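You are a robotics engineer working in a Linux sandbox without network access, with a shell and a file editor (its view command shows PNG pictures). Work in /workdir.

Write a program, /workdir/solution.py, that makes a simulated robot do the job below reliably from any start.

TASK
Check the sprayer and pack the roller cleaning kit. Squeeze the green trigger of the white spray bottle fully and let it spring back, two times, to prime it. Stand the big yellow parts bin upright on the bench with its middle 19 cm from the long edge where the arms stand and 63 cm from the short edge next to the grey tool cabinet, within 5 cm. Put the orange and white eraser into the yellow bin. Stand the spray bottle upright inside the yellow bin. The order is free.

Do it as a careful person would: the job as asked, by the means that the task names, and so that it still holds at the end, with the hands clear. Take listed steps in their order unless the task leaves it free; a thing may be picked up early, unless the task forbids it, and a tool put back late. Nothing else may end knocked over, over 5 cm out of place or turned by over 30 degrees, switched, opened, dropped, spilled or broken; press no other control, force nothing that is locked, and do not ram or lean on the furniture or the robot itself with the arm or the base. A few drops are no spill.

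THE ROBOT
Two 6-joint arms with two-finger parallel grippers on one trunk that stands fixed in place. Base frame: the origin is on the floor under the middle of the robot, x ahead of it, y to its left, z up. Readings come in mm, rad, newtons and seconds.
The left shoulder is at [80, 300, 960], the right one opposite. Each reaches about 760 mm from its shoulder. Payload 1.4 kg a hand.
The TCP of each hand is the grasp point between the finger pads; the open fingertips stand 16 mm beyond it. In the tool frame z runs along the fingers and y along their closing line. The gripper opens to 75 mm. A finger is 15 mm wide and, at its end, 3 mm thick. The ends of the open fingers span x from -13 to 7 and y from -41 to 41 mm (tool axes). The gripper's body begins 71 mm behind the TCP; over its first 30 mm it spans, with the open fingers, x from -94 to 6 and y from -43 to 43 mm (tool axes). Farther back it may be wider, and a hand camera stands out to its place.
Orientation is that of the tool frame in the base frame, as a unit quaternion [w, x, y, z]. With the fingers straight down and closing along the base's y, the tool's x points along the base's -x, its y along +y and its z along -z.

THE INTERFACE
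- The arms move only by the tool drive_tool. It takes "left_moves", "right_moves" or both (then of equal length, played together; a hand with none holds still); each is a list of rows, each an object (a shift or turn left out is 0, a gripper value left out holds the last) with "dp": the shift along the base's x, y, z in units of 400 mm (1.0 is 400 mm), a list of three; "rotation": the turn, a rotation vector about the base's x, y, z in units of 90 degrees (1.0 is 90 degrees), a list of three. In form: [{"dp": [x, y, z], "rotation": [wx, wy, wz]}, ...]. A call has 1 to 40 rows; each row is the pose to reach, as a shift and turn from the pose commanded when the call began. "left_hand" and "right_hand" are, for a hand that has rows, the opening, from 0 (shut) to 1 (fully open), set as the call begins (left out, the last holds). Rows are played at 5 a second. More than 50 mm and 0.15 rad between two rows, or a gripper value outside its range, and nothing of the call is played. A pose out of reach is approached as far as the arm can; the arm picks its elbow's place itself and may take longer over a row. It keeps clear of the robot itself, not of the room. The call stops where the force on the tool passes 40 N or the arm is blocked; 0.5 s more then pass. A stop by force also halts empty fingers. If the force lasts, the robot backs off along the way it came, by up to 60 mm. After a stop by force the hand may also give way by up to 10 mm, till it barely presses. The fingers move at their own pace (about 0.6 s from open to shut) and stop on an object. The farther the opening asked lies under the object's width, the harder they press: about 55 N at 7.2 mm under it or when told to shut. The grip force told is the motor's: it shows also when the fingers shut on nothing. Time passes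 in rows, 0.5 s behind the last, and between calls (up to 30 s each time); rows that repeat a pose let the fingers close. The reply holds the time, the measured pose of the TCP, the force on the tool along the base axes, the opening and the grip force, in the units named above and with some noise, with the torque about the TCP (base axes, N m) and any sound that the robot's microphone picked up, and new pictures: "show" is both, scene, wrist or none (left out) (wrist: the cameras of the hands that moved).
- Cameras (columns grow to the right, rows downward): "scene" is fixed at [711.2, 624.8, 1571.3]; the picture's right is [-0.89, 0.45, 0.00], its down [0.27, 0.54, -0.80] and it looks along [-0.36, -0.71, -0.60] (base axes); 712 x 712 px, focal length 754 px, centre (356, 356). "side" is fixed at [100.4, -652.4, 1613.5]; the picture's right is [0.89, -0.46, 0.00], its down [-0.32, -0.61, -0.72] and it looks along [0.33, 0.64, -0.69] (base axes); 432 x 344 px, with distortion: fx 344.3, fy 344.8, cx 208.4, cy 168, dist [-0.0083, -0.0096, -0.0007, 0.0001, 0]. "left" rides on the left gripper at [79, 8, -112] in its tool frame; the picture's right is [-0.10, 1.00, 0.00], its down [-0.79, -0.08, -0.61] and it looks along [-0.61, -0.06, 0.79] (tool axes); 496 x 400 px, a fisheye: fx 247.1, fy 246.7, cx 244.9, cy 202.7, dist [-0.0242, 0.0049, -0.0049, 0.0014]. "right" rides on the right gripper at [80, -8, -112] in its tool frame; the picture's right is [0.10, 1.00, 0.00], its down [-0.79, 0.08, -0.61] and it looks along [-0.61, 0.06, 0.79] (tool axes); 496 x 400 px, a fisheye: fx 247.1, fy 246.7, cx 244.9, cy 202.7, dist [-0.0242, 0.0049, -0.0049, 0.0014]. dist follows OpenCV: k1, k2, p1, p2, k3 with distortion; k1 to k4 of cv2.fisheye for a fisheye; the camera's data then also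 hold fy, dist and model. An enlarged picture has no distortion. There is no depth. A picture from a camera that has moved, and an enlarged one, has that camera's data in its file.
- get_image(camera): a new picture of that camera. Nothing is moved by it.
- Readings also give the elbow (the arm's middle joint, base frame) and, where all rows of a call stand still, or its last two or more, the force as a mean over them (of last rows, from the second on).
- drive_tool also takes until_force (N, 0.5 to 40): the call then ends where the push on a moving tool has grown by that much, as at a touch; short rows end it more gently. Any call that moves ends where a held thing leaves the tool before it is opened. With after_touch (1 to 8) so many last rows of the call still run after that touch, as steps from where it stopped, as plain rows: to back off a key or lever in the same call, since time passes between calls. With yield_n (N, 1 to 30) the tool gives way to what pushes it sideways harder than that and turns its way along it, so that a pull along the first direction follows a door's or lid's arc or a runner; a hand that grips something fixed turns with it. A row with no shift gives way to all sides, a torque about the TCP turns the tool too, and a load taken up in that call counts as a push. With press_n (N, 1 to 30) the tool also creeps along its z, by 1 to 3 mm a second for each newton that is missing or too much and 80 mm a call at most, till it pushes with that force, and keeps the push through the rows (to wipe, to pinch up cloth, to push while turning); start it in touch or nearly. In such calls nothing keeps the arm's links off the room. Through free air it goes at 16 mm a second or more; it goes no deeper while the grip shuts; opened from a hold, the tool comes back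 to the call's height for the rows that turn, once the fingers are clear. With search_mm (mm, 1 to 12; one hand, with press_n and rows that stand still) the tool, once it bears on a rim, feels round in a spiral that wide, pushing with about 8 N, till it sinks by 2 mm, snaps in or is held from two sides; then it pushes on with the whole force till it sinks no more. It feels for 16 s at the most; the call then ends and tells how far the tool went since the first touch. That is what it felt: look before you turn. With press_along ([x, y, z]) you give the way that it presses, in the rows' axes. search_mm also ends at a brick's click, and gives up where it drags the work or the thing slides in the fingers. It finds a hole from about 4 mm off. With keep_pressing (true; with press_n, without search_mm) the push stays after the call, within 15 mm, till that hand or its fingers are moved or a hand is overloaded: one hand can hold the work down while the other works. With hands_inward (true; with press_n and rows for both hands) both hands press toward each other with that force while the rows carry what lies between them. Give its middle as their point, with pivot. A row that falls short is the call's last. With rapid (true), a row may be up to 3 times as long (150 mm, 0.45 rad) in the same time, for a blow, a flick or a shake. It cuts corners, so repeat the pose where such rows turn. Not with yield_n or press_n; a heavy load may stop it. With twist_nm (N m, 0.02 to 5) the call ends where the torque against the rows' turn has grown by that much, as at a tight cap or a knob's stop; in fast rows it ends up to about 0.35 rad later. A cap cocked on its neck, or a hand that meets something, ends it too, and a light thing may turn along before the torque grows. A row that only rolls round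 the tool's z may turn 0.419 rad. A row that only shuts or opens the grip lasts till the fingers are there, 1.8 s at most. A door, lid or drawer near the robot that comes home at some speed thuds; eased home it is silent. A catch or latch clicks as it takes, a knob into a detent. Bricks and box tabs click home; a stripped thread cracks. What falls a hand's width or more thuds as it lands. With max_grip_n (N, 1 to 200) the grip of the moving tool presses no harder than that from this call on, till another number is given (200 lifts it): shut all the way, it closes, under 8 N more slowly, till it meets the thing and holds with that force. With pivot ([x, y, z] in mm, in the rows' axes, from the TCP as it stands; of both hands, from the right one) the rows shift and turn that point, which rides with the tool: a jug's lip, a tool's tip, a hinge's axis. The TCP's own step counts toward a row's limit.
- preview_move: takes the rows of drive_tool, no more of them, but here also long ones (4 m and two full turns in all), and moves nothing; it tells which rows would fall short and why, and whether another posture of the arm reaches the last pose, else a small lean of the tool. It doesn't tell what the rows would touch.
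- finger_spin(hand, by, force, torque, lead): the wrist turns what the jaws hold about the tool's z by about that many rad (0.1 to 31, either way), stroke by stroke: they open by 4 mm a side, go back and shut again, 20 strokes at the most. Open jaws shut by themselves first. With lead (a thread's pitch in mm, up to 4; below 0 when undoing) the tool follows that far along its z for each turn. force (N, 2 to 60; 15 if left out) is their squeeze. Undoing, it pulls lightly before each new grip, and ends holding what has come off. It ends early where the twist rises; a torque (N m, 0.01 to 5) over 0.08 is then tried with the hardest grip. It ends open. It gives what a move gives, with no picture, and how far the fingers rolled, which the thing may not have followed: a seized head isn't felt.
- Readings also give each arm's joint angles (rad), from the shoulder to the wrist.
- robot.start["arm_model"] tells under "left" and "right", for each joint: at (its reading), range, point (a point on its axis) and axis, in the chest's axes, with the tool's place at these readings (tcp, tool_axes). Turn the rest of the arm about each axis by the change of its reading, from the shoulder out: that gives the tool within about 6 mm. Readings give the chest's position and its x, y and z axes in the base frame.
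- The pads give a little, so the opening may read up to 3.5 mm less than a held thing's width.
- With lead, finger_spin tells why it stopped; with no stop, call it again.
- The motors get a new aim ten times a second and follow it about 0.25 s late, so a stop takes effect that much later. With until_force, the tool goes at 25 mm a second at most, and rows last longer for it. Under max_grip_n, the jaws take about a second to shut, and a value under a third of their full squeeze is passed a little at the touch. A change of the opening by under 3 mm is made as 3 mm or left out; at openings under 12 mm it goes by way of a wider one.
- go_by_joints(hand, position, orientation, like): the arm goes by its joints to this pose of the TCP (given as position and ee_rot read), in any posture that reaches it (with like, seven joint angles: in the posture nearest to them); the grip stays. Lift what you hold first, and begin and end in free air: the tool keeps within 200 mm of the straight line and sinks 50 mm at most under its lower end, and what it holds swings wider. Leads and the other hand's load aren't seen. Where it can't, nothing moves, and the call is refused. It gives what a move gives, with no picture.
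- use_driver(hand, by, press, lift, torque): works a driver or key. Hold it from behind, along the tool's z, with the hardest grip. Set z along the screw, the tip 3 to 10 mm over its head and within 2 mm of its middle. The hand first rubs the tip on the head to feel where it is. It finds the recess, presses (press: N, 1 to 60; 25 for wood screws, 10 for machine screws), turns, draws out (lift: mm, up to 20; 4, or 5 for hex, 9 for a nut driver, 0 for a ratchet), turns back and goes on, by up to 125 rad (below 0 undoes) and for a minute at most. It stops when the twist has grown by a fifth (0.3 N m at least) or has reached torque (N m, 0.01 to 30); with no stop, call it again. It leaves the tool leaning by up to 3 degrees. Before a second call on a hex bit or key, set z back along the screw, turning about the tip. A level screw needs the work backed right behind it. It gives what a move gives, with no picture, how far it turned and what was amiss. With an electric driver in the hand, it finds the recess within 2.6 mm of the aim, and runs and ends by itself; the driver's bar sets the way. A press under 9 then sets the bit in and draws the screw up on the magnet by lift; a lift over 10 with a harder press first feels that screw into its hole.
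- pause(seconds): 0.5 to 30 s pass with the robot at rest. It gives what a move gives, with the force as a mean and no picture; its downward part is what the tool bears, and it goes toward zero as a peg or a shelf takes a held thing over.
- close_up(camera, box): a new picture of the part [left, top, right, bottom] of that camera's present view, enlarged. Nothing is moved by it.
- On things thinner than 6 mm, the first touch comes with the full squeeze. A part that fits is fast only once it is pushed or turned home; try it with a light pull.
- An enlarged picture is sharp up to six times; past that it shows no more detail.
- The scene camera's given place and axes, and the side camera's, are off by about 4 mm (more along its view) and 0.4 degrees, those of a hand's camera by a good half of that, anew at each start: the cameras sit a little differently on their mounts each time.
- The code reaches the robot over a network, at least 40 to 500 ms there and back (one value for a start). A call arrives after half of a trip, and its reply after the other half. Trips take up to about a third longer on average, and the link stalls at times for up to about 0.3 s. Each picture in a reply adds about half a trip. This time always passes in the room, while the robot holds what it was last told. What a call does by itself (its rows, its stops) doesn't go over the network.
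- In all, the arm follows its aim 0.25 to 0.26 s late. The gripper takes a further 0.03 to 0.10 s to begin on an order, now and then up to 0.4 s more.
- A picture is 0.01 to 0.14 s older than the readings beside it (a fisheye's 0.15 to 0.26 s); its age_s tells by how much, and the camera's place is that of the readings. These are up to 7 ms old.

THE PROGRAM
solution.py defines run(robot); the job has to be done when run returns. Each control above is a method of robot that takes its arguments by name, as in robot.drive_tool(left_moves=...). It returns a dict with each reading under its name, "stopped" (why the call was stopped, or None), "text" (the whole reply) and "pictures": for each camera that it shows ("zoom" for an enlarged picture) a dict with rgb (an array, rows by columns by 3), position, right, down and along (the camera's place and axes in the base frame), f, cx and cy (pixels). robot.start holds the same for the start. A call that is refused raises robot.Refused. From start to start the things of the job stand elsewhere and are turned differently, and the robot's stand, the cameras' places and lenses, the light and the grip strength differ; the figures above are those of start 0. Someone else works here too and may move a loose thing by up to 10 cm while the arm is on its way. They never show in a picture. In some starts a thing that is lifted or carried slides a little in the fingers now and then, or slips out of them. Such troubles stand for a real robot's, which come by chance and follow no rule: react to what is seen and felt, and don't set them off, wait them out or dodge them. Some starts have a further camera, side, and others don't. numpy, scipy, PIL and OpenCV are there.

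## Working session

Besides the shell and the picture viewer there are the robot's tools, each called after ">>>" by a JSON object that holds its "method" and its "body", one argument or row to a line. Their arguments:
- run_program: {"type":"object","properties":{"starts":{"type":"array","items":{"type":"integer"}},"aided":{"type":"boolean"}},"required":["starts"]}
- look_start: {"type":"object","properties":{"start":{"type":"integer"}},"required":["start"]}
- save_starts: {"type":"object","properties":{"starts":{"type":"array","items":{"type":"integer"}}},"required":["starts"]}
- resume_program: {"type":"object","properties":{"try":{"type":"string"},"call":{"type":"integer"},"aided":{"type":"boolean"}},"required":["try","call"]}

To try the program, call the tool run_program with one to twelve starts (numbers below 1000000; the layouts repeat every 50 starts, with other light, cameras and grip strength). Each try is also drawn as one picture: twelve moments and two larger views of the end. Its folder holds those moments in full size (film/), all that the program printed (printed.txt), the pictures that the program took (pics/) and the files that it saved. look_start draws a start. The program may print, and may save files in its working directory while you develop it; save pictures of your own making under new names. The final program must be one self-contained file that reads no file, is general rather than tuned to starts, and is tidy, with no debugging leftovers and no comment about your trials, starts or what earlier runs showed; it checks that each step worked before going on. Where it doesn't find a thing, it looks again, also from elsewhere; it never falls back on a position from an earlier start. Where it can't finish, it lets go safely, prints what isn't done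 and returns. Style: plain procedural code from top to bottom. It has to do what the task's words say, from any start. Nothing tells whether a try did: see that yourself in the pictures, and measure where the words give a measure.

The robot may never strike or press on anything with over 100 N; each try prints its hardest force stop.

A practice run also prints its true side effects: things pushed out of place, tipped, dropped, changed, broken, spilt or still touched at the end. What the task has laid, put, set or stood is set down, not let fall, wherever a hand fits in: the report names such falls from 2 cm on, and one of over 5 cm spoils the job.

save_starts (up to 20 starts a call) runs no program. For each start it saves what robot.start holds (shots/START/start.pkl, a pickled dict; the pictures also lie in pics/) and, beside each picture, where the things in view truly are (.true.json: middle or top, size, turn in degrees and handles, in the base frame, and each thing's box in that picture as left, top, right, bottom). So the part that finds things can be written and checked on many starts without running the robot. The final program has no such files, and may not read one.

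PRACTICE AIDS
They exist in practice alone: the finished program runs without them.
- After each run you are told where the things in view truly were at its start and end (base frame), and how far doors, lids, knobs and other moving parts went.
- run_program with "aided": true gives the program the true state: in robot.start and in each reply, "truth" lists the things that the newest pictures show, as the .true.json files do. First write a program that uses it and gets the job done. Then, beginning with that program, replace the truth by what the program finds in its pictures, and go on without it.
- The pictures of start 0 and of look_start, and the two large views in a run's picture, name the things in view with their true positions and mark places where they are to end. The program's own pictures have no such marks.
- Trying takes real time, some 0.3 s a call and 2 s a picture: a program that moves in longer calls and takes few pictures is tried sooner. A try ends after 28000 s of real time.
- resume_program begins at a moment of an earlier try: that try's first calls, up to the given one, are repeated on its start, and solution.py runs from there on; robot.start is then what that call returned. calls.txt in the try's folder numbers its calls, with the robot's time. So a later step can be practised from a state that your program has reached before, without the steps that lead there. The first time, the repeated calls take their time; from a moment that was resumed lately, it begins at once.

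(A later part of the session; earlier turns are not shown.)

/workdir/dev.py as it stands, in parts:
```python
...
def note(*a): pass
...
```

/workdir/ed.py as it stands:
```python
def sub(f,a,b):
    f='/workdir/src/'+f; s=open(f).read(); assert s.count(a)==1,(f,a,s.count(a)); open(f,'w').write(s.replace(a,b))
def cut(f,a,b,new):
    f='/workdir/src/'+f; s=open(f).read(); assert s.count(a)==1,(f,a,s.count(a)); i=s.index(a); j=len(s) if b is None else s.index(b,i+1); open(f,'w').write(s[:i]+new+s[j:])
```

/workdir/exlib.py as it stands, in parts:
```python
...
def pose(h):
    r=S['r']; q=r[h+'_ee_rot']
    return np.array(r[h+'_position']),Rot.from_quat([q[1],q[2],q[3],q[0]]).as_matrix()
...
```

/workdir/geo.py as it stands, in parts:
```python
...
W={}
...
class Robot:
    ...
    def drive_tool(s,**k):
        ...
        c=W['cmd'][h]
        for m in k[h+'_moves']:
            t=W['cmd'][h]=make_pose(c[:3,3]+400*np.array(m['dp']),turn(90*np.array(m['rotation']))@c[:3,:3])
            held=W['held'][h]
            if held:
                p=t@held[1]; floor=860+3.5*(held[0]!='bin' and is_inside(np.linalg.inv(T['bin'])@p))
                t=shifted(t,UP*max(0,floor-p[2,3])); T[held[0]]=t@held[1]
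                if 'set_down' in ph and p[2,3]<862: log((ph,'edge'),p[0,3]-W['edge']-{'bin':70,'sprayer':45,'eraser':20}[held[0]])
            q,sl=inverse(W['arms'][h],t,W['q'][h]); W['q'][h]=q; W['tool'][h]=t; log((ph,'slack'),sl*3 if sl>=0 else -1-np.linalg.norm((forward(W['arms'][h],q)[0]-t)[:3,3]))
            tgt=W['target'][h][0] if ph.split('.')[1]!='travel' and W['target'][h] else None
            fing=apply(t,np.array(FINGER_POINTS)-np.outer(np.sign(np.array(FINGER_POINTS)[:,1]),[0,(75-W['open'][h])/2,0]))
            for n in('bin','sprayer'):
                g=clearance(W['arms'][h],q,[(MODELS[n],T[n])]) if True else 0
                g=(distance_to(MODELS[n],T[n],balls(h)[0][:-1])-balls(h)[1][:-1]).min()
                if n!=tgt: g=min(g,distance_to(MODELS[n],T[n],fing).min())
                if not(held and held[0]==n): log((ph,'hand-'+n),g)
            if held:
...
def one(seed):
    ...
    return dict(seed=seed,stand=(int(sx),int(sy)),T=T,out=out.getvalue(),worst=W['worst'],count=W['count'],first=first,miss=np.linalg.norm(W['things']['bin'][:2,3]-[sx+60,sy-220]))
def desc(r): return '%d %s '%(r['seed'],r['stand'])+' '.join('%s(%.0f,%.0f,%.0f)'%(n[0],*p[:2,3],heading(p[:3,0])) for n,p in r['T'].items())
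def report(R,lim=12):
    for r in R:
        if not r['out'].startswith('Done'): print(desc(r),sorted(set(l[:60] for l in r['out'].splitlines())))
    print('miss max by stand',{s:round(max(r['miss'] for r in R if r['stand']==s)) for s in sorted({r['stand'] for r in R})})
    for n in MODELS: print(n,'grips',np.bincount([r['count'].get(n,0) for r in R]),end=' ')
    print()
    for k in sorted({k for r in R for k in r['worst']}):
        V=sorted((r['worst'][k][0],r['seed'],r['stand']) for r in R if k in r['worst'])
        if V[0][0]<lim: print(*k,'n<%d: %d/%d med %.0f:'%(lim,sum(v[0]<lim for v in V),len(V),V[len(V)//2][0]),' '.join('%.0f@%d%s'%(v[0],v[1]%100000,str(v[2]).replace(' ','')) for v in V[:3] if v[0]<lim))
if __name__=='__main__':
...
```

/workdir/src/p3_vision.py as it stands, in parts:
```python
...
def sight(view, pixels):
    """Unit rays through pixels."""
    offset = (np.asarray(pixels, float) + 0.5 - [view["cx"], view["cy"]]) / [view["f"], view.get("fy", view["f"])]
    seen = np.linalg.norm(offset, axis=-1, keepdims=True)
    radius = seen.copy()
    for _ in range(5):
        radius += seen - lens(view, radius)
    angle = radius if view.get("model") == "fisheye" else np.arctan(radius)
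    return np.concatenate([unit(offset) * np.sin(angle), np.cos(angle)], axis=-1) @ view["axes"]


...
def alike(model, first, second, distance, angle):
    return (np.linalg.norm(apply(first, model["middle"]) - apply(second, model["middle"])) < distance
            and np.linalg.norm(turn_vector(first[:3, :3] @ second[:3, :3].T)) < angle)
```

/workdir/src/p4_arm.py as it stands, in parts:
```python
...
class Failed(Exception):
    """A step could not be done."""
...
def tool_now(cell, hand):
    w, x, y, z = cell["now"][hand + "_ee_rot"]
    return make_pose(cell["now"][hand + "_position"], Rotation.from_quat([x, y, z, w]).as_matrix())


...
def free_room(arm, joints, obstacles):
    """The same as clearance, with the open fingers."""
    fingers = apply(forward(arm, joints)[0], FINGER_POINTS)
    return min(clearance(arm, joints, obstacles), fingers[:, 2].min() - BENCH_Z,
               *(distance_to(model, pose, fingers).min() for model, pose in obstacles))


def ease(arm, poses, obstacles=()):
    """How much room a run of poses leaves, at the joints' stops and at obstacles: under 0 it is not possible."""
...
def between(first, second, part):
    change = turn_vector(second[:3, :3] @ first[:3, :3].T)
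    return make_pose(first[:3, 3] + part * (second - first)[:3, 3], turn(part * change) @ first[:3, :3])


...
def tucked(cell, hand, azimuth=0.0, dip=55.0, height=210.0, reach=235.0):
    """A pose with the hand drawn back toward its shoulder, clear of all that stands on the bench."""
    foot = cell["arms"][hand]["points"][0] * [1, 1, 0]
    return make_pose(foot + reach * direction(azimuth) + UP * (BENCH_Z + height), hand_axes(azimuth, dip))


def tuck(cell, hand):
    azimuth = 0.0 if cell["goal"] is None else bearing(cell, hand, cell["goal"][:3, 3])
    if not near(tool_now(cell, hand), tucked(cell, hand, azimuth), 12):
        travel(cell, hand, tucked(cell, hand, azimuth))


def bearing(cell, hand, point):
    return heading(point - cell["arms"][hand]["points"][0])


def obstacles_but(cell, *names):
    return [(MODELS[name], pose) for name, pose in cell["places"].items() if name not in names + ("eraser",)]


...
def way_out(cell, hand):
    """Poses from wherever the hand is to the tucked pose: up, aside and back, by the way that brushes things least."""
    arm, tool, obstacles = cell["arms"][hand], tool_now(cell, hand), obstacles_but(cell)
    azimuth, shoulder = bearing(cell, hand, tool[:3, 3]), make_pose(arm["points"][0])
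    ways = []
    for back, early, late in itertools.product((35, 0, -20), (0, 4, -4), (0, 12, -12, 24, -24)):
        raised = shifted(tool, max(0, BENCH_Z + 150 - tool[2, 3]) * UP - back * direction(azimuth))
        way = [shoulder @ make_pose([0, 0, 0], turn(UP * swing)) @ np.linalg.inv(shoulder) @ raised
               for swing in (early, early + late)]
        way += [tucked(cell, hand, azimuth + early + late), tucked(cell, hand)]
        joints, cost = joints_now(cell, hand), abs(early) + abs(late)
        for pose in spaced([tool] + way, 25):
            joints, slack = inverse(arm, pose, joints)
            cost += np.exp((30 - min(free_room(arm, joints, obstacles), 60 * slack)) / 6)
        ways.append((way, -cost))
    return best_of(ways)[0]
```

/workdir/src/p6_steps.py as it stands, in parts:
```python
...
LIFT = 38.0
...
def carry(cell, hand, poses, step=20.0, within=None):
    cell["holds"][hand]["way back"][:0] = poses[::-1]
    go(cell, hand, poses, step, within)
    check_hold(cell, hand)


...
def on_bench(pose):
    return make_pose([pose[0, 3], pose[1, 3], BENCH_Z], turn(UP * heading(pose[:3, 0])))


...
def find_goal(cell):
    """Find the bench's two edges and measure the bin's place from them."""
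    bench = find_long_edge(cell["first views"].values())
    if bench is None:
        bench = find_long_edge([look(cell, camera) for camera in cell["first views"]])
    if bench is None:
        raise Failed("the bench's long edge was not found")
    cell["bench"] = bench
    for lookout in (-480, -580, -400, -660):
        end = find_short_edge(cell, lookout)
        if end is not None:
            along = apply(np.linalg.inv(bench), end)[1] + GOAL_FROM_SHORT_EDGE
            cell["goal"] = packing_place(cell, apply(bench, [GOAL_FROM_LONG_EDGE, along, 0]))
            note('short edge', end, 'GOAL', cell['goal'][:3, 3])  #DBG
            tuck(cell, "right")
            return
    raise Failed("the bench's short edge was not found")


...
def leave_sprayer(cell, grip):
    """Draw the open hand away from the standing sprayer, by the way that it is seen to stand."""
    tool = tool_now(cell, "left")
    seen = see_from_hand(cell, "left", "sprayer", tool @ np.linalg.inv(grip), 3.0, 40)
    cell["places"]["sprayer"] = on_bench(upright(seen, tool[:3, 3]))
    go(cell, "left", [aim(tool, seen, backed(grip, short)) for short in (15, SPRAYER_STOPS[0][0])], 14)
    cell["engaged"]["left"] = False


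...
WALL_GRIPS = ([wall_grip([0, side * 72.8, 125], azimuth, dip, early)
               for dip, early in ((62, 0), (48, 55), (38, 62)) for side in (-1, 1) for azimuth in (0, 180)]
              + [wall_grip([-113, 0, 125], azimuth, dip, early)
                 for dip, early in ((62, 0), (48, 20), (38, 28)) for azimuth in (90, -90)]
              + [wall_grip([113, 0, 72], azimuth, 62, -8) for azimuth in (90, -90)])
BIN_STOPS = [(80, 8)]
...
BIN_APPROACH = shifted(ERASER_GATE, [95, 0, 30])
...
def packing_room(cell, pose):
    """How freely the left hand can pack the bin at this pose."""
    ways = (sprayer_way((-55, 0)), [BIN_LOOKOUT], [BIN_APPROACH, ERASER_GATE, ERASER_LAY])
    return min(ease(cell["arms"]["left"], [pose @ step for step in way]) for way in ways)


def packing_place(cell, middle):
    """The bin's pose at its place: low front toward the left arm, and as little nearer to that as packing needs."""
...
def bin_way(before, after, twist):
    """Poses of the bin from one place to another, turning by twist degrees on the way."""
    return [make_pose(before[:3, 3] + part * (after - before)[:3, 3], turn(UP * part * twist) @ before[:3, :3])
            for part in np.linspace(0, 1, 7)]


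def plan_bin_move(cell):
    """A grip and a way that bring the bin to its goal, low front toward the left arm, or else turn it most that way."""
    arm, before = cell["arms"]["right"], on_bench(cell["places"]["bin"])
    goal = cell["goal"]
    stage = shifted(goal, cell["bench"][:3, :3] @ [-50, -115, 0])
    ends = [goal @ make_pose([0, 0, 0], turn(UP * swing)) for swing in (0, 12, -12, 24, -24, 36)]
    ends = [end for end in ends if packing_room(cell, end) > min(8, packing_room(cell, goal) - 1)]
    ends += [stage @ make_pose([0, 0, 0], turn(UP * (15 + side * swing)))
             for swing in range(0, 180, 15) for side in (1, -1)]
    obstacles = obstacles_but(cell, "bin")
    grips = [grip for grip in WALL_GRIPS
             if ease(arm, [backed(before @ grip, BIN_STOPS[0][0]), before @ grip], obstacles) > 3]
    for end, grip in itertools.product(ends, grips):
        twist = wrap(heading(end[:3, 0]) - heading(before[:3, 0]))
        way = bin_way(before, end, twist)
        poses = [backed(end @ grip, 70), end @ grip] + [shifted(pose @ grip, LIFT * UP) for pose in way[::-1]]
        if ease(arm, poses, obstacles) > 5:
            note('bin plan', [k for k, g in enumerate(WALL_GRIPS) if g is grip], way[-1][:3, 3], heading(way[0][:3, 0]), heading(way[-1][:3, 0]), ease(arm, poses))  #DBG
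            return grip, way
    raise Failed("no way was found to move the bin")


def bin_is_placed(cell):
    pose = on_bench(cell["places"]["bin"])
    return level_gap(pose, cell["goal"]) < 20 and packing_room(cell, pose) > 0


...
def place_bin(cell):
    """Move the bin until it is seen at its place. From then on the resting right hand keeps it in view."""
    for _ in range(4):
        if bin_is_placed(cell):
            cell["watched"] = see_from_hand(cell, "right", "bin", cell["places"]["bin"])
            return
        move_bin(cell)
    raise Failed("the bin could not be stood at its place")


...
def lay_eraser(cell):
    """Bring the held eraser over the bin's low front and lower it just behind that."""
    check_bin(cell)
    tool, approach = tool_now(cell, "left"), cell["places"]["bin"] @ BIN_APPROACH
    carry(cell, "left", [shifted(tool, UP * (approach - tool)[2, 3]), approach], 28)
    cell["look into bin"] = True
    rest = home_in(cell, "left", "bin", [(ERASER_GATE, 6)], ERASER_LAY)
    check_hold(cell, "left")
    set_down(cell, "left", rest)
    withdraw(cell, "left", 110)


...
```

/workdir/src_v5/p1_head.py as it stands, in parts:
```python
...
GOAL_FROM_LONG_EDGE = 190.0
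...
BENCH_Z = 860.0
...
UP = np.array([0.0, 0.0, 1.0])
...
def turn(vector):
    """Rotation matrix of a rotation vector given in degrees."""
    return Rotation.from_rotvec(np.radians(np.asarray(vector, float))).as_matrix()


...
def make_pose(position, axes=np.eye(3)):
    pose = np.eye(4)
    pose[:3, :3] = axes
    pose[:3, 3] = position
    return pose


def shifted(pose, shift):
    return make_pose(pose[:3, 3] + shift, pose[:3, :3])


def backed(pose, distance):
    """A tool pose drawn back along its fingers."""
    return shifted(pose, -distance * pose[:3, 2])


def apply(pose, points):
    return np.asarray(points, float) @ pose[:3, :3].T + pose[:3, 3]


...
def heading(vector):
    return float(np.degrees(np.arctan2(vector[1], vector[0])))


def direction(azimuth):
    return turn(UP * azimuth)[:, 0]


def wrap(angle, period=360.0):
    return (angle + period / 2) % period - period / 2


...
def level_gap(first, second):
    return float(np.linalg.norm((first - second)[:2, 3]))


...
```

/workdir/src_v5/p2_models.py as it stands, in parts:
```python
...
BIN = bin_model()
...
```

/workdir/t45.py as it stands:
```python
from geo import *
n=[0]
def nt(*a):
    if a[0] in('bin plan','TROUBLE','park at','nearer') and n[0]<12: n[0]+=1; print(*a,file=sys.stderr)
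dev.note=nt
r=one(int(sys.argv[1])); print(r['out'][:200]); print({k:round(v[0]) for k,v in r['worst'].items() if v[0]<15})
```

```bash
cd /workdir && python3 - <<'E'
from ed import *
cut('p4_arm.py','    for back, early, late in','        joints, cost =','''    drawn_in = make_pose(tool[:3, 3], tucked(cell, hand, azimuth)[:3, :3])
    for part, back, early, late in itertools.product((0.3, 0.9), (35, -10), (0, 4, -4), (0, 12, -12, 24, -24)):
        rise = max(0, BENCH_Z + 150 - tool[2, 3]) * UP - back * direction(azimuth)
        raised = np.linalg.inv(shoulder) @ shifted(between(tool, drawn_in, part), rise)
        way = [shoulder @ make_pose([0, 0, 0], turn(UP * swing)) @ raised for swing in (early, early + late)]
        way += [tucked(cell, hand, azimuth + early + late), tucked(cell, hand)]
''')
sub('p4_arm.py','''            cost += np.exp((30 - min(free_room(arm, joints, obstacles), 60 * slack)) / 6)''','''            cost += np.exp((30 - free_room(arm, joints, obstacles)) / 6) + 1000 * (slack < 0)''')
sub('p6_steps.py','''    stage = shifted(goal, cell["bench"][:3, :3] @ [-50, -115, 0])
''','''    stages = [shifted(goal, cell["bench"][:3, :3] @ [-50, along, 0]) for along in (-115, -230)]
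''')
sub('p6_steps.py','''             for swing in range(0, 180, 15) for side in (1, -1)]''','''             for swing in range(0, 180, 15) for side in (1, -1) for stage in stages]''')
E
sed -i "s/log((ph,'slack'),sl\*3 if/log((ph,'slack'),sl*6 if/; s/        if V\[0\]\[0\]<lim:/        if V[0][0]<KNOWN.get(k,lim):/" geo.py
sed -i "s/^def desc(r)/KNOWN={('lay_eraser.set_down','eraser-bin'):9,('lay_eraser.set_down','hand-bin'):1,('lay_eraser.withdraw','hand-bin'):-2,('move_bin.reach_for','hand-bin'):5,('move_bin.withdraw','hand-bin'):5,**{(a+b,'hand-sprayer'):-5 for a in('pack_sprayer','park_sprayer') for b in('.reach_for','.leave_sprayer')}}\n&/" geo.py
export OMP_NUM_THREADS=1 OPENBLAS_NUM_THREADS=1; python3 t45.py 100020; python3 t45.py 100024 2>/dev/null; time python3 geo.py 0 224 2>&1 | cut -c1-220 | tail -70
```

```text
Trouble: the bin could not be stood at its place.
Trouble: the bin could not be stood at its place.
Trouble: the bin could not be stood at its place.
Trouble: the bin could not be stood at its place.

{('get_ready.', 'slack'): 11, ('get_ready.', 'hand-sprayer'): 4, ('park_sprayer.reach_for', 'hand-sprayer'): -4, ('park_sprayer.leave_sprayer', 'hand-sprayer'): 0, ('move_bin.reach_for', 'hand-bin'): 11, ('move_bin.withdraw', 'slack'): 9, ('move_bin.withdraw', 'hand-bin'): 15}
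Done: the sprayer is primed and stands, with the eraser, in the bin at its place.

{('get_ready.', 'slack'): 9, ('get_ready.', 'hand-sprayer'): 2, ('lay_eraser.set_down', 'hand-bin'): 2, ('lay_eraser.set_down', 'eraser-bin'): 11, ('lay_eraser.withdraw', 'hand-bin'): -1, ('pack_sprayer.set_down', 'sprayer-bin'): 14, ('pack_sprayer.set_down', 'sprayer-eraser'): 14}
13 (610, 300) b(573,-121,-91) s(644,466,33) e(506,438,175) ['Not done: stand the bin at its place, put the eraser into th', 'Trouble: the bin could not be stood at its place.']
27 (610, 300) b(611,-201,93) s(618,353,-89) e(543,398,162) ['Not done: stand the bin at its place, put the eraser into th', 'Trouble: no way was found to move the bin.', 'Trouble: the bin could not be stood at its place.
41 (610, 300) b(575,-231,-87) s(609,268,-25) e(538,444,-107) ['Not done: stand the bin at its place, put the eraser into th', 'Trouble: the bin could not be stood at its place.']
53 (560, 300) b(546,-173,1) s(547,470,-37) e(566,207,-70) ['Done: the sprayer is primed and stands, with the eraser, in ', 'Trouble: the bin could not be stood at its place.']
55 (610, 300) b(582,-226,89) s(631,420,-157) e(500,426,-102) ['Not done: stand the bin at its place, put the eraser into th', 'Trouble: the bin could not be stood at its place.']
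68 (610, 250) b(578,-115,0) s(619,206,152) e(594,309,-29) ['Not done: stand the bin at its place, put the eraser into th', 'Trouble: the bin could not be stood at its place.']
96 (610, 250) b(585,-139,86) s(655,359,71) e(538,164,62) ['Not done: stand the bin at its place, put the eraser into th', 'Trouble: the bin could not be stood at its place.']
97 (610, 300) b(595,-186,-2) s(612,258,48) e(512,371,68) ['Not done: stand the bin at its place, put the eraser into th', 'Trouble: no way was found to move the bin.', 'Trouble: the bin could not be stood at its place.']
109 (560, 300) b(607,-243,87) s(656,329,120) e(515,424,140) ['Not done: stand the bin at its place, put the eraser into th', 'Trouble: the bin could not be stood at its place.']
110 (610, 250) b(615,-267,88) s(619,272,118) e(627,168,47) ['Not done: stand the bin at its place, put the eraser into th', 'Trouble: the bin could not be stood at its place.']
111 (610, 300) b(607,-231,92) s(591,493,28) e(629,402,25) ['Not done: stand the bin at its place, put the eraser into th', 'Trouble: no way was found to move the bin.', 'Trouble: the bin could not be stood at its place.'
123 (560, 300) b(577,-186,-2) s(645,428,-26) e(487,401,-173) ['Not done: stand the bin at its place, put the eraser into th', 'Trouble: the bin could not be stood at its place.']
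124 (610, 250) b(585,-101,86) s(659,376,-22) e(572,229,76) ['Not done: stand the bin at its place, put the eraser into th', 'Trouble: the bin could not be stood at its place.']
125 (610, 300) b(594,-126,1) s(589,465,80) e(520,299,24) ['Not done: stand the bin at its place, put the eraser into th', 'Trouble: no way was found to move the bin.', 'Trouble: the bin could not be stood at its place.']
138 (610, 250) b(624,-288,86) s(647,451,-95) e(637,198,-4) ['Not done: stand the bin at its place, put the eraser into th', 'Trouble: the bin could not be stood at its place.']
139 (610, 300) b(606,-217,88) s(642,387,13) e(556,272,-103) ['Not done: stand the bin at its place, put the eraser into th', 'Trouble: the bin could not be stood at its place.']
153 (610, 300) b(572,-82,-0) s(566,417,-23) e(586,274,142) ['Done: the sprayer is primed and stands, with the eraser, in ', 'Trouble: the bin could not be stood at its place.']
164 (560, 250) b(555,-207,-3) s(546,470,-168) e(453,163,25) ['Done: the sprayer is primed and stands, with the eraser, in ', 'Trouble: the bin could not be stood at its place.']
166 (610, 250) b(568,-95,87) s(612,408,40) e(580,224,44) ['Not done: stand the bin at its place, put the eraser into th', 'Trouble: the bin could not be stood at its place.']
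177 (560, 200) b(604,-159,-1) s(645,303,-125) e(531,282,172) ['Done: the sprayer is primed and stands, with the eraser, in ', 'Trouble: the bin could not be stood at its place.']
193 (560, 300) b(590,-179,1) s(589,283,-32) e(615,416,-29) ['Done: the sprayer is primed and stands, with the eraser, in ', 'Trouble: the bin could not be stood at its place.']
208 (610, 250) b(611,-256,89) s(646,345,-133) e(554,203,-169) ['Not done: stand the bin at its place, put the eraser into th', 'Trouble: the bin could not be stood at its place.']
209 (610, 300) b(589,-160,93) s(580,509,-97) e(574,296,-71) ['Not done: stand the bin at its place, put the eraser into th', 'Trouble: the bin could not be stood at its place.']
220 (560, 250) b(549,-232,-2) s(651,442,-54) e(486,298,-59) ['Done: the sprayer is primed and stands, with the eraser, in ', 'Trouble: the bin could not be stood at its place.']
223 (610, 300) b(603,-152,-90) s(565,367,23) e(575,218,-81) ['Done: the sprayer is primed and stands, with the eraser, in ', 'Trouble: the bin could not be stood at its place.']
miss max by stand {(460, 100): 13, (460, 150): 15, (460, 200): 14, (460, 250): 18, (510, 100): 16, (510, 150): 14, (510, 200): 15, (510, 250): 10, (560, 150): 26, (560, 200): 12, (560, 250): 13, (560, 300): 123, (610, 25
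bin grips [ 0 96 89 14  5  0  0  0  0  0  0  0  0  0  1  0  1  0  0  0  0  0  1  0  0  0  0  0  0  0  0  0  3  0  0  0  0  0  0  0 14] sprayer grips [  0   0  28 194   1   1] eraser grips [  0 224] 
free_hand.set_down hand-sprayer n<12: 1/18 med 69: 1@125(610,300)
free_hand.withdraw hand-sprayer n<12: 1/18 med 69: 4@125(610,300)
get_ready. hand-bin n<12: 15/224 med 36: 5@156(460,200) 8@199(460,250) 8@37(560,200)
get_ready. hand-sprayer n<12: 2/224 med 72: 9@84(460,100) 11@42(460,100)
get_ready. slack n<12: 224/224 med 11: 5@133(510,250) 5@150(560,250) 5@162(560,150)
inspect_bin.travel arms n<12: 2/206 med 98: -1@117(510,150) 12@154(460,100)
lay_eraser.carry eraser-bin n<12: 16/206 med 27: -1@167(610,300) -1@195(610,300) -1@153(610,300)
lay_eraser.carry hand-bin n<12: 2/206 med 42: 9@223(610,300) 10@119(510,250)
move_bin.carry slack n<12: 2/224 med 97: -3@55(610,300) 0@101(460,250)
move_bin.home_in slack n<12: 1/80 med 294: -13@119(510,250)
move_bin.reach_for hand-bin n<12: 175/224 med 11: 5@4(510,100) 5@15(460,150) 5@113(460,150)
move_bin.reach_for slack n<12: 1/224 med 210: -8@119(510,250)
move_bin.take slack n<12: 2/224 med 220: -4@55(610,300) -2@101(460,250)
move_bin.travel hand-bin n<12: 2/224 med 28: 12@100(460,200) 12@154(460,100)
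move_bin.travel slack n<12: 4/224 med 67: 6@97(610,300) 8@75(510,150) 9@174(510,200)
move_bin.withdraw slack n<12: 29/224 med 69: -3@97(610,300) 2@75(510,150) 3@174(510,200)
pack_sprayer.travel arms n<12: 1/206 med 103: 4@117(510,150)
park_sprayer.home_in slack n<12: 1/214 med 201: 5@112(460,100)
park_sprayer.take sprayer-eraser n<12: 3/214 med 85: 7@114(460,200) 9@59(460,250) 11@150(560,250)nearer 22 [670.  30. 860.]
nearer 26 [672.5  21.9 860. ]
park at [622.5 490.  860. ] -116.34309042356243 [0, 0, 9, 9, 8, 9, 0, 0, 9, 9, 8, 9]
bin plan [6] [598.8 -82.4 860. ] -4.184155530915747 80.58569520224171 6.301053093195907
bin plan [17] [598.8 -82.4 860. ] 80.5856952022417 125.5856952022417 40.210145995834125
bin plan [17] [598.8 -82.4 860. ] 125.5856952022416 125.58569520224172 40.210145995834125
bin plan [17] [598.8 -82.4 860. ] 125.5856952022417 125.5856952022417 40.21014599583401
TROUBLE the bin could not be stood at its place
bin plan [17] [598.8 -82.4 860. ] 126.13298769793886 125.5856952022417 34.10719349709473
bin plan [17] [598.8 -82.4 860. ] 125.5856952022416 125.58569520224172 40.210145995834125
bin plan [17] [598.8 -82.4 860. ] 125.58569520224175 125.5856952022417 40.21014599583401
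bin plan [17] [598.8 -82.4 860. ] 125.58569520224172 125.5856952022417 40.21014599583418

real	8m51.180s
user	17m18.154s
sys	0m0.143s
```

```bash
cd /workdir && python3 - <<'E'
from ed import *
cut('p6_steps.py','def plan_bin_move(cell):','def bin_is_placed','''def free_grips(cell, pose, room):
    """The numbers of the wall grips that leave the right arm this much room to take or leave the bin at a pose."""
    arm, obstacles = cell["arms"]["right"], obstacles_but(cell, "bin")
    return {number for number, grip in enumerate(WALL_GRIPS)
            if ease(arm, [backed(pose @ grip, BIN_STOPS[0][0]), pose @ grip], obstacles) > room}


def bin_targets(cell):
    """Poses to bring the bin to, with their grips: at its goal, then at stages ever more changes of grip from there."""
    goal, onward = cell["goal"], set()
    for swing in (0, 12, -12, 24, -24, 36):
        end = goal @ make_pose([0, 0, 0], turn(UP * swing))
        if packing_room(cell, end) > min(8, packing_room(cell, goal) - 1):
            grips = free_grips(cell, end, 5)
            onward |= grips
            yield end, grips
    stages = [shifted(goal, cell["bench"][:3, :3] @ [-50, along, 0]) @ make_pose([0, 0, 0], turn(UP * (15 + swing)))
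              for swing in sorted(range(180, -180, -15), key=abs) for along in (-115, -230)]
    waiting = ((stage, free_grips(cell, stage, 5)) for stage in stages)
    for _ in range(3):
        later, reached = [], set()
        for stage, grips in waiting:
            if not grips & onward or not free_grips(cell, stage, 12) & onward:
                later.append((stage, grips))
            elif not alike(BIN, stage, cell["places"]["bin"], 30, 12):
                reached |= grips
                yield stage, grips
        waiting, onward = later, reached


def plan_bin_move(cell):
    """A grip and a way for the first of the fewest moves that bring the bin to its goal, facing the left arm."""
    arm, before = cell["arms"]["right"], on_bench(cell["places"]["bin"])
    at_hand = free_grips(cell, before, 3)
    for end, grips in bin_targets(cell):
        way = bin_way(before, end, wrap(heading(end[:3, 0]) - heading(before[:3, 0])))
        for grip in (WALL_GRIPS[number] for number in sorted(grips & at_hand)):
            if ease(arm, [shifted(pose @ grip, LIFT * UP) for pose in way[::-1]], obstacles_but(cell, "bin")) > 5:
                note('bin plan', [k for k, g in enumerate(WALL_GRIPS) if g is grip], way[-1][:3, 3], heading(way[0][:3, 0]), heading(way[-1][:3, 0]))  #DBG
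                return grip, way
    raise Failed("no way was found to move the bin")


''')
sub('p6_steps.py','''    return level_gap(pose, cell["goal"]) < 20 and packing_room(cell, pose) > 0''','''    return level_gap(pose, cell["goal"]) < 20 and level_gap(pose, cell["mark"]) < 35 and packing_room(cell, pose) > 0''')
sub('p6_steps.py','''            cell["goal"] = packing_place(cell, apply(bench, [GOAL_FROM_LONG_EDGE, along, 0]))''','''            cell["mark"] = bench @ make_pose([GOAL_FROM_LONG_EDGE, along, 0])
            cell["goal"] = packing_place(cell, cell["mark"][:3, 3])''')
sub('p6_steps.py','''    for _ in range(4):
        if bin_is_placed''','''    for _ in range(5):
        if bin_is_placed''')
sub('p6_steps.py','''    tool, approach = tool_now(cell, "left"), cell["places"]["bin"] @ BIN_APPROACH
    carry(cell, "left", [shifted(tool, UP * (approach - tool)[2, 3]), approach], 28)''','''    tool = tool_now(cell, "left")
    beside, approach = (cell["places"]["bin"] @ shifted(BIN_APPROACH, shift) for shift in ([30, -80, 0], 0))
    carry(cell, "left", [shifted(tool, UP * (approach - tool)[2, 3]), beside, approach], 28)''')
E
export OMP_NUM_THREADS=1 OPENBLAS_NUM_THREADS=1; time python3 t45.py 100020; cat > t46.py <<'E'
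from geo import *
import geo
L=geo.log
def lg(k,v):
    if k[1]=='arms' and v<25: print(k,round(v),W['tool']['left'][:3,3].round(),np.degrees(W['q']['left']).round(),W['tool']['right'][:3,3].round(),file=sys.stderr)
    L(k,v)
geo.log=lg
for s in (117,154): r=one(s); print(desc(r),W['things']['bin'][:2,3],heading(W['things']['bin'][:3,0]),file=sys.stderr)
E
python3 t46.py 2>&1 | head -24
```

```text
Done: the sprayer is primed and stands, with the eraser, in the bin at its place.

{('get_ready.', 'slack'): 11, ('get_ready.', 'hand-sprayer'): 4, ('park_sprayer.reach_for', 'hand-sprayer'): -4, ('park_sprayer.leave_sprayer', 'hand-sprayer'): 0, ('move_bin.reach_for', 'hand-bin'): 7, ('move_bin.withdraw', 'hand-bin'): 9, ('lay_eraser.set_down', 'hand-bin'): 2, ('lay_eraser.set_down', 'eraser-bin'): 11, ('lay_eraser.withdraw', 'hand-bin'): -1, ('pack_sprayer.reach_for', 'hand-sprayer'): -4, ('pack_sprayer.set_down', 'sprayer-bin'): 14, ('pack_sprayer.set_down', 'sprayer-eraser'): 14, ('pack_sprayer.leave_sprayer', 'hand-sprayer'): 0}
('inspect_bin.travel', 'arms') 22 [ 473.  -45. 1031.] [ 51.  35.  60.  45. 117. -42.] [ 274. -203. 1070.]
('inspect_bin.travel', 'arms') 13 [ 475.  -47. 1039.] [ 51.  35.  61.  44. 118. -48.] [ 274. -203. 1070.]
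('inspect_bin.travel', 'arms') 5 [ 477.  -50. 1047.] [ 52.  34.  61.  43. 119. -55.] [ 274. -203. 1070.]
('inspect_bin.travel', 'arms') 1 [ 478.  -52. 1052.] [ 52.  34.  61.  43. 119. -59.] [ 274. -203. 1070.]
('inspect_bin.travel', 'arms') -1 [ 478.  -53. 1055.] [ 52.  34.  62.  42. 120. -62.] [ 274. -203. 1070.]
('inspect_bin.travel', 'arms') -1 [ 478.  -53. 1055.] [ 52.  34.  62.  42. 120. -62.] [ 274. -203. 1070.]
('pack_sprayer.travel', 'arms') 4 [ 483.  -49. 1056.] [ 52.  34.  62.  41. 120. -61.] [ 274. -203. 1070.]
('pack_sprayer.travel', 'arms') 14 [ 492.  -40. 1057.] [ 51.  33.  64.  38. 122. -58.] [ 274. -203. 1070.]
117 (510, 150) b(576,-319,-87) s(623,337,-121) e(452,163,36) [566.3 -72.2] 167.66375611753367
('inspect_bin.travel', 'arms') 21 [ 433.  -55. 1018.] [ 52.  25.  77.  36. 105. -42.] [ 278. -211. 1070.]
('inspect_bin.travel', 'arms') 16 [ 435.  -57. 1024.] [ 52.  24.  78.  35. 106. -48.] [ 278. -211. 1070.]
('inspect_bin.travel', 'arms') 13 [ 436.  -59. 1032.] [ 53.  23.  79.  34. 106. -55.] [ 278. -211. 1070.]
('inspect_bin.travel', 'arms') 12 [ 437.  -62. 1039.] [ 53.  23.  80.  33. 107. -61.] [ 278. -211. 1070.]
('inspect_bin.travel', 'arms') 12 [ 438.  -65. 1047.] [ 54.  22.  80.  31. 108. -68.] [ 278. -211. 1070.]
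('inspect_bin.travel', 'arms') 13 [ 439.  -67. 1052.] [ 54.  21.  81.  31. 108. -72.] [ 278. -211. 1070.]
('inspect_bin.travel', 'arms') 14 [ 439.  -68. 1055.] [ 54.  21.  81.  30. 108. -74.] [ 278. -211. 1070.]
('inspect_bin.travel', 'arms') 14 [ 439.  -68. 1055.] [ 54.  21.  81.  30. 108. -74.] [ 278. -211. 1070.]
('pack_sprayer.travel', 'arms') 17 [ 444.  -62. 1055.] [ 54.  21.  82.  29. 109. -73.] [ 278. -211. 1070.]
('pack_sprayer.travel', 'arms') 22 [ 454.  -49. 1056.] [ 52.  20.  84.  27. 111. -71.] [ 278. -211. 1070.]
154 (460, 100) b(522,-431,-89) s(560,159,76) e(363,180,177) [ 516.6 -113.4] 149.82022616755592nearer 22 [670.  30. 860.]
nearer 26 [672.5  21.9 860. ]
park at [622.5 490.  860. ] -116.34309042356243 [0, 0, 9, 9, 8, 9, 0, 0, 9, 9, 8, 9]
bin plan [10] [598.8 -82.4 860. ] -4.184155530915747 80.58569520224171
bin plan [17] [ 598.8 -197.4  860. ] 80.58569520224187 125.5856952022417
bin plan [19] [598.8 -82.4 860. ] 125.58569520224178 170.58569520224174
bin plan [11] [648.8  32.6 860. ] 170.58569520224188 167.58569520224168

real	0m15.833s
user	0m15.648s
sys	0m0.100s
```

```bash
cd /workdir && python3 - <<'E'
from ed import *
sub('p6_steps.py','free_grips(cell, stage, 5)) for stage','free_grips(cell, stage, 9)) for stage')
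sub('p6_steps.py','if not grips & onward or not free_grips(cell, stage, 12) & onward:','if not grips & onward:')
sub('p4_arm.py','''def tuck(cell, hand):
    azimuth = 0.0 if cell["goal"] is None else bearing(cell, hand, cell["goal"][:3, 3])''','''def tuck(cell, hand):
    """Draw the hand back, turned far enough toward the bin's place to see it."""
    azimuth = 0.0 if cell["goal"] is None else 0.6 * bearing(cell, hand, cell["goal"][:3, 3])''')
E
sed -i "s/^KNOWN={/KNOWN={('get_ready.','slack'):4,/" geo.py
export OMP_NUM_THREADS=1 OPENBLAS_NUM_THREADS=1; python3 geo.py real 2>&1 | cut -c1-200 | tail -20;  timeout 480 python3 geo.py 0 168 2>&1 | cut -c1-240 | tail -40
```

```text
miss max by stand {(460, 150): 14, (460, 200): 11, (510, 100): 15, (510, 150): 12, (510, 200): 7, (610, 250): 21}
bin grips [ 0 17 13  0  1] sprayer grips [ 0  0  0 31] eraser grips [ 0 31] 
get_ready. hand-bin n<12: 7/31 med 18: 3@2(510,100) 5@25(460,200) 6@31(460,200)
get_ready. hand-sprayer n<12: 2/31 med 46: 2@24(460,150) 4@20(610,250)
```

```bash
cd /workdir && ls && wc -l src/* && cat build.py && cat src/p1_head.py
```

```text
build.py
casts.pkl
dev.py
dump.py
e1.py
ed.py
exlib.py
final_v1.py
geo.py
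geo_0.pkl
geo_real.pkl
kin.py
mont.py
pics
rect.py
runs
shots
showfit.py
solution.py
src
src_old1
src_v3
src_v4
src_v5
start0
summ.py
t1.py
t10.py
t11.py
t12.py
t13.py
t14.py
t15.py
t16.py
t17.py
t18.py
t19.py
t2.py
t20.py
t21.py
t22.py
t3.py
t30.py
t31.py
t32.py
t33.py
t34.py
t35.py
t36.py
t37.py
t4.py
t40.py
t41.py
t42.py
t43.pkl
t43.py
t44.py
t45.py
t46.py
t5.py
t6.py
t7.py
t8.py
t9.py
tab.py
v
   53 src/dbg.py
   98 src/p1_head.py
  112 src/p2_models.py
  291 src/p3_vision.py
  230 src/p4_arm.py
  211 src/p5_look.py
  602 src/p6_steps.py
 1597 total
import glob,sys,re
dbg=len(sys.argv)>1 and sys.argv[1]=='dbg'
s=''.join(open(f).read() for f in sorted(glob.glob('/workdir/src/p[0-9]*.py')))
if dbg: s+=open('/workdir/src/dbg.py').read()
else: s=''.join(l for l in s.splitlines(True) if '#DBG' not in l)
s=re.sub(r'\n{4,}','\n\n\n',s).rstrip()+'\n'
open('/workdir/solution.py','w').write(s)
compile(s,'solution.py','exec')
"""Prime the spray bottle and pack it, with the eraser, into the yellow parts bin.

Lengths are in mm and angles in degrees unless a name says otherwise. A pose is a 4 x 4
matrix in the base frame. Things are found by fitting coloured solid models to the pictures.
"""
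import itertools

import cv2
import numpy as np
from scipy.spatial import ConvexHull
from scipy.spatial.transform import Rotation

SQUEEZES = 2
GOAL_FROM_LONG_EDGE = 190.0
GOAL_FROM_SHORT_EDGE = 630.0
BENCH_Z = 860.0
BENCH_THICKNESS = 40.0
TRIES = 10
UP = np.array([0.0, 0.0, 1.0])


# ---------------------------------------------------------------- poses

def turn(vector):
    """Rotation matrix of a rotation vector given in degrees."""
    return Rotation.from_rotvec(np.radians(np.asarray(vector, float))).as_matrix()


def turn_vector(matrix):
    return np.degrees(Rotation.from_matrix(matrix).as_rotvec())


def make_pose(position, axes=np.eye(3)):
    pose = np.eye(4)
    pose[:3, :3] = axes
    pose[:3, 3] = position
    return pose


def shifted(pose, shift):
    return make_pose(pose[:3, 3] + shift, pose[:3, :3])


def backed(pose, distance):
    """A tool pose drawn back along its fingers."""
    return shifted(pose, -distance * pose[:3, 2])


def apply(pose, points):
    return np.asarray(points, float) @ pose[:3, :3].T + pose[:3, 3]


def unit(vectors):
    return vectors / np.maximum(np.linalg.norm(vectors, axis=-1, keepdims=True), 1e-9)


def heading(vector):
    return float(np.degrees(np.arctan2(vector[1], vector[0])))


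def direction(azimuth):
    return turn(UP * azimuth)[:, 0]


def wrap(angle, period=360.0):
    return (angle + period / 2) % period - period / 2


def lean(pose):
    """How far a thing's own z axis is from the vertical."""
    return float(np.degrees(np.arccos(np.clip(pose[2, 2], -1, 1))))


def upright(pose, about):
    """The pose turned about a point by the least that stands it upright."""
    axes = turn(unit(np.cross(pose[:3, 2], UP)) * lean(pose))
    return make_pose(about - axes @ about, axes) @ pose


def level_gap(first, second):
    return float(np.linalg.norm((first - second)[:2, 3]))


def near(first, second, allowed):
    """Whether two poses are within so many mm, and as many degrees less a third."""
    return (np.linalg.norm((first - second)[:3, 3]) < allowed
            and np.linalg.norm(turn_vector(first[:3, :3] @ second[:3, :3].T)) < allowed / 1.5)


def best_of(options):
    """The first of the (thing, score) pairs with the highest score."""
    return max(options, key=lambda option: option[1])


def hand_axes(azimuth, dip, roll=0.0):
    """Tool axes with the fingers pointing along azimuth, dip below the horizon."""
    return turn(UP * azimuth) @ turn([0, 90 + dip, 0]) @ turn(UP * roll)
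```

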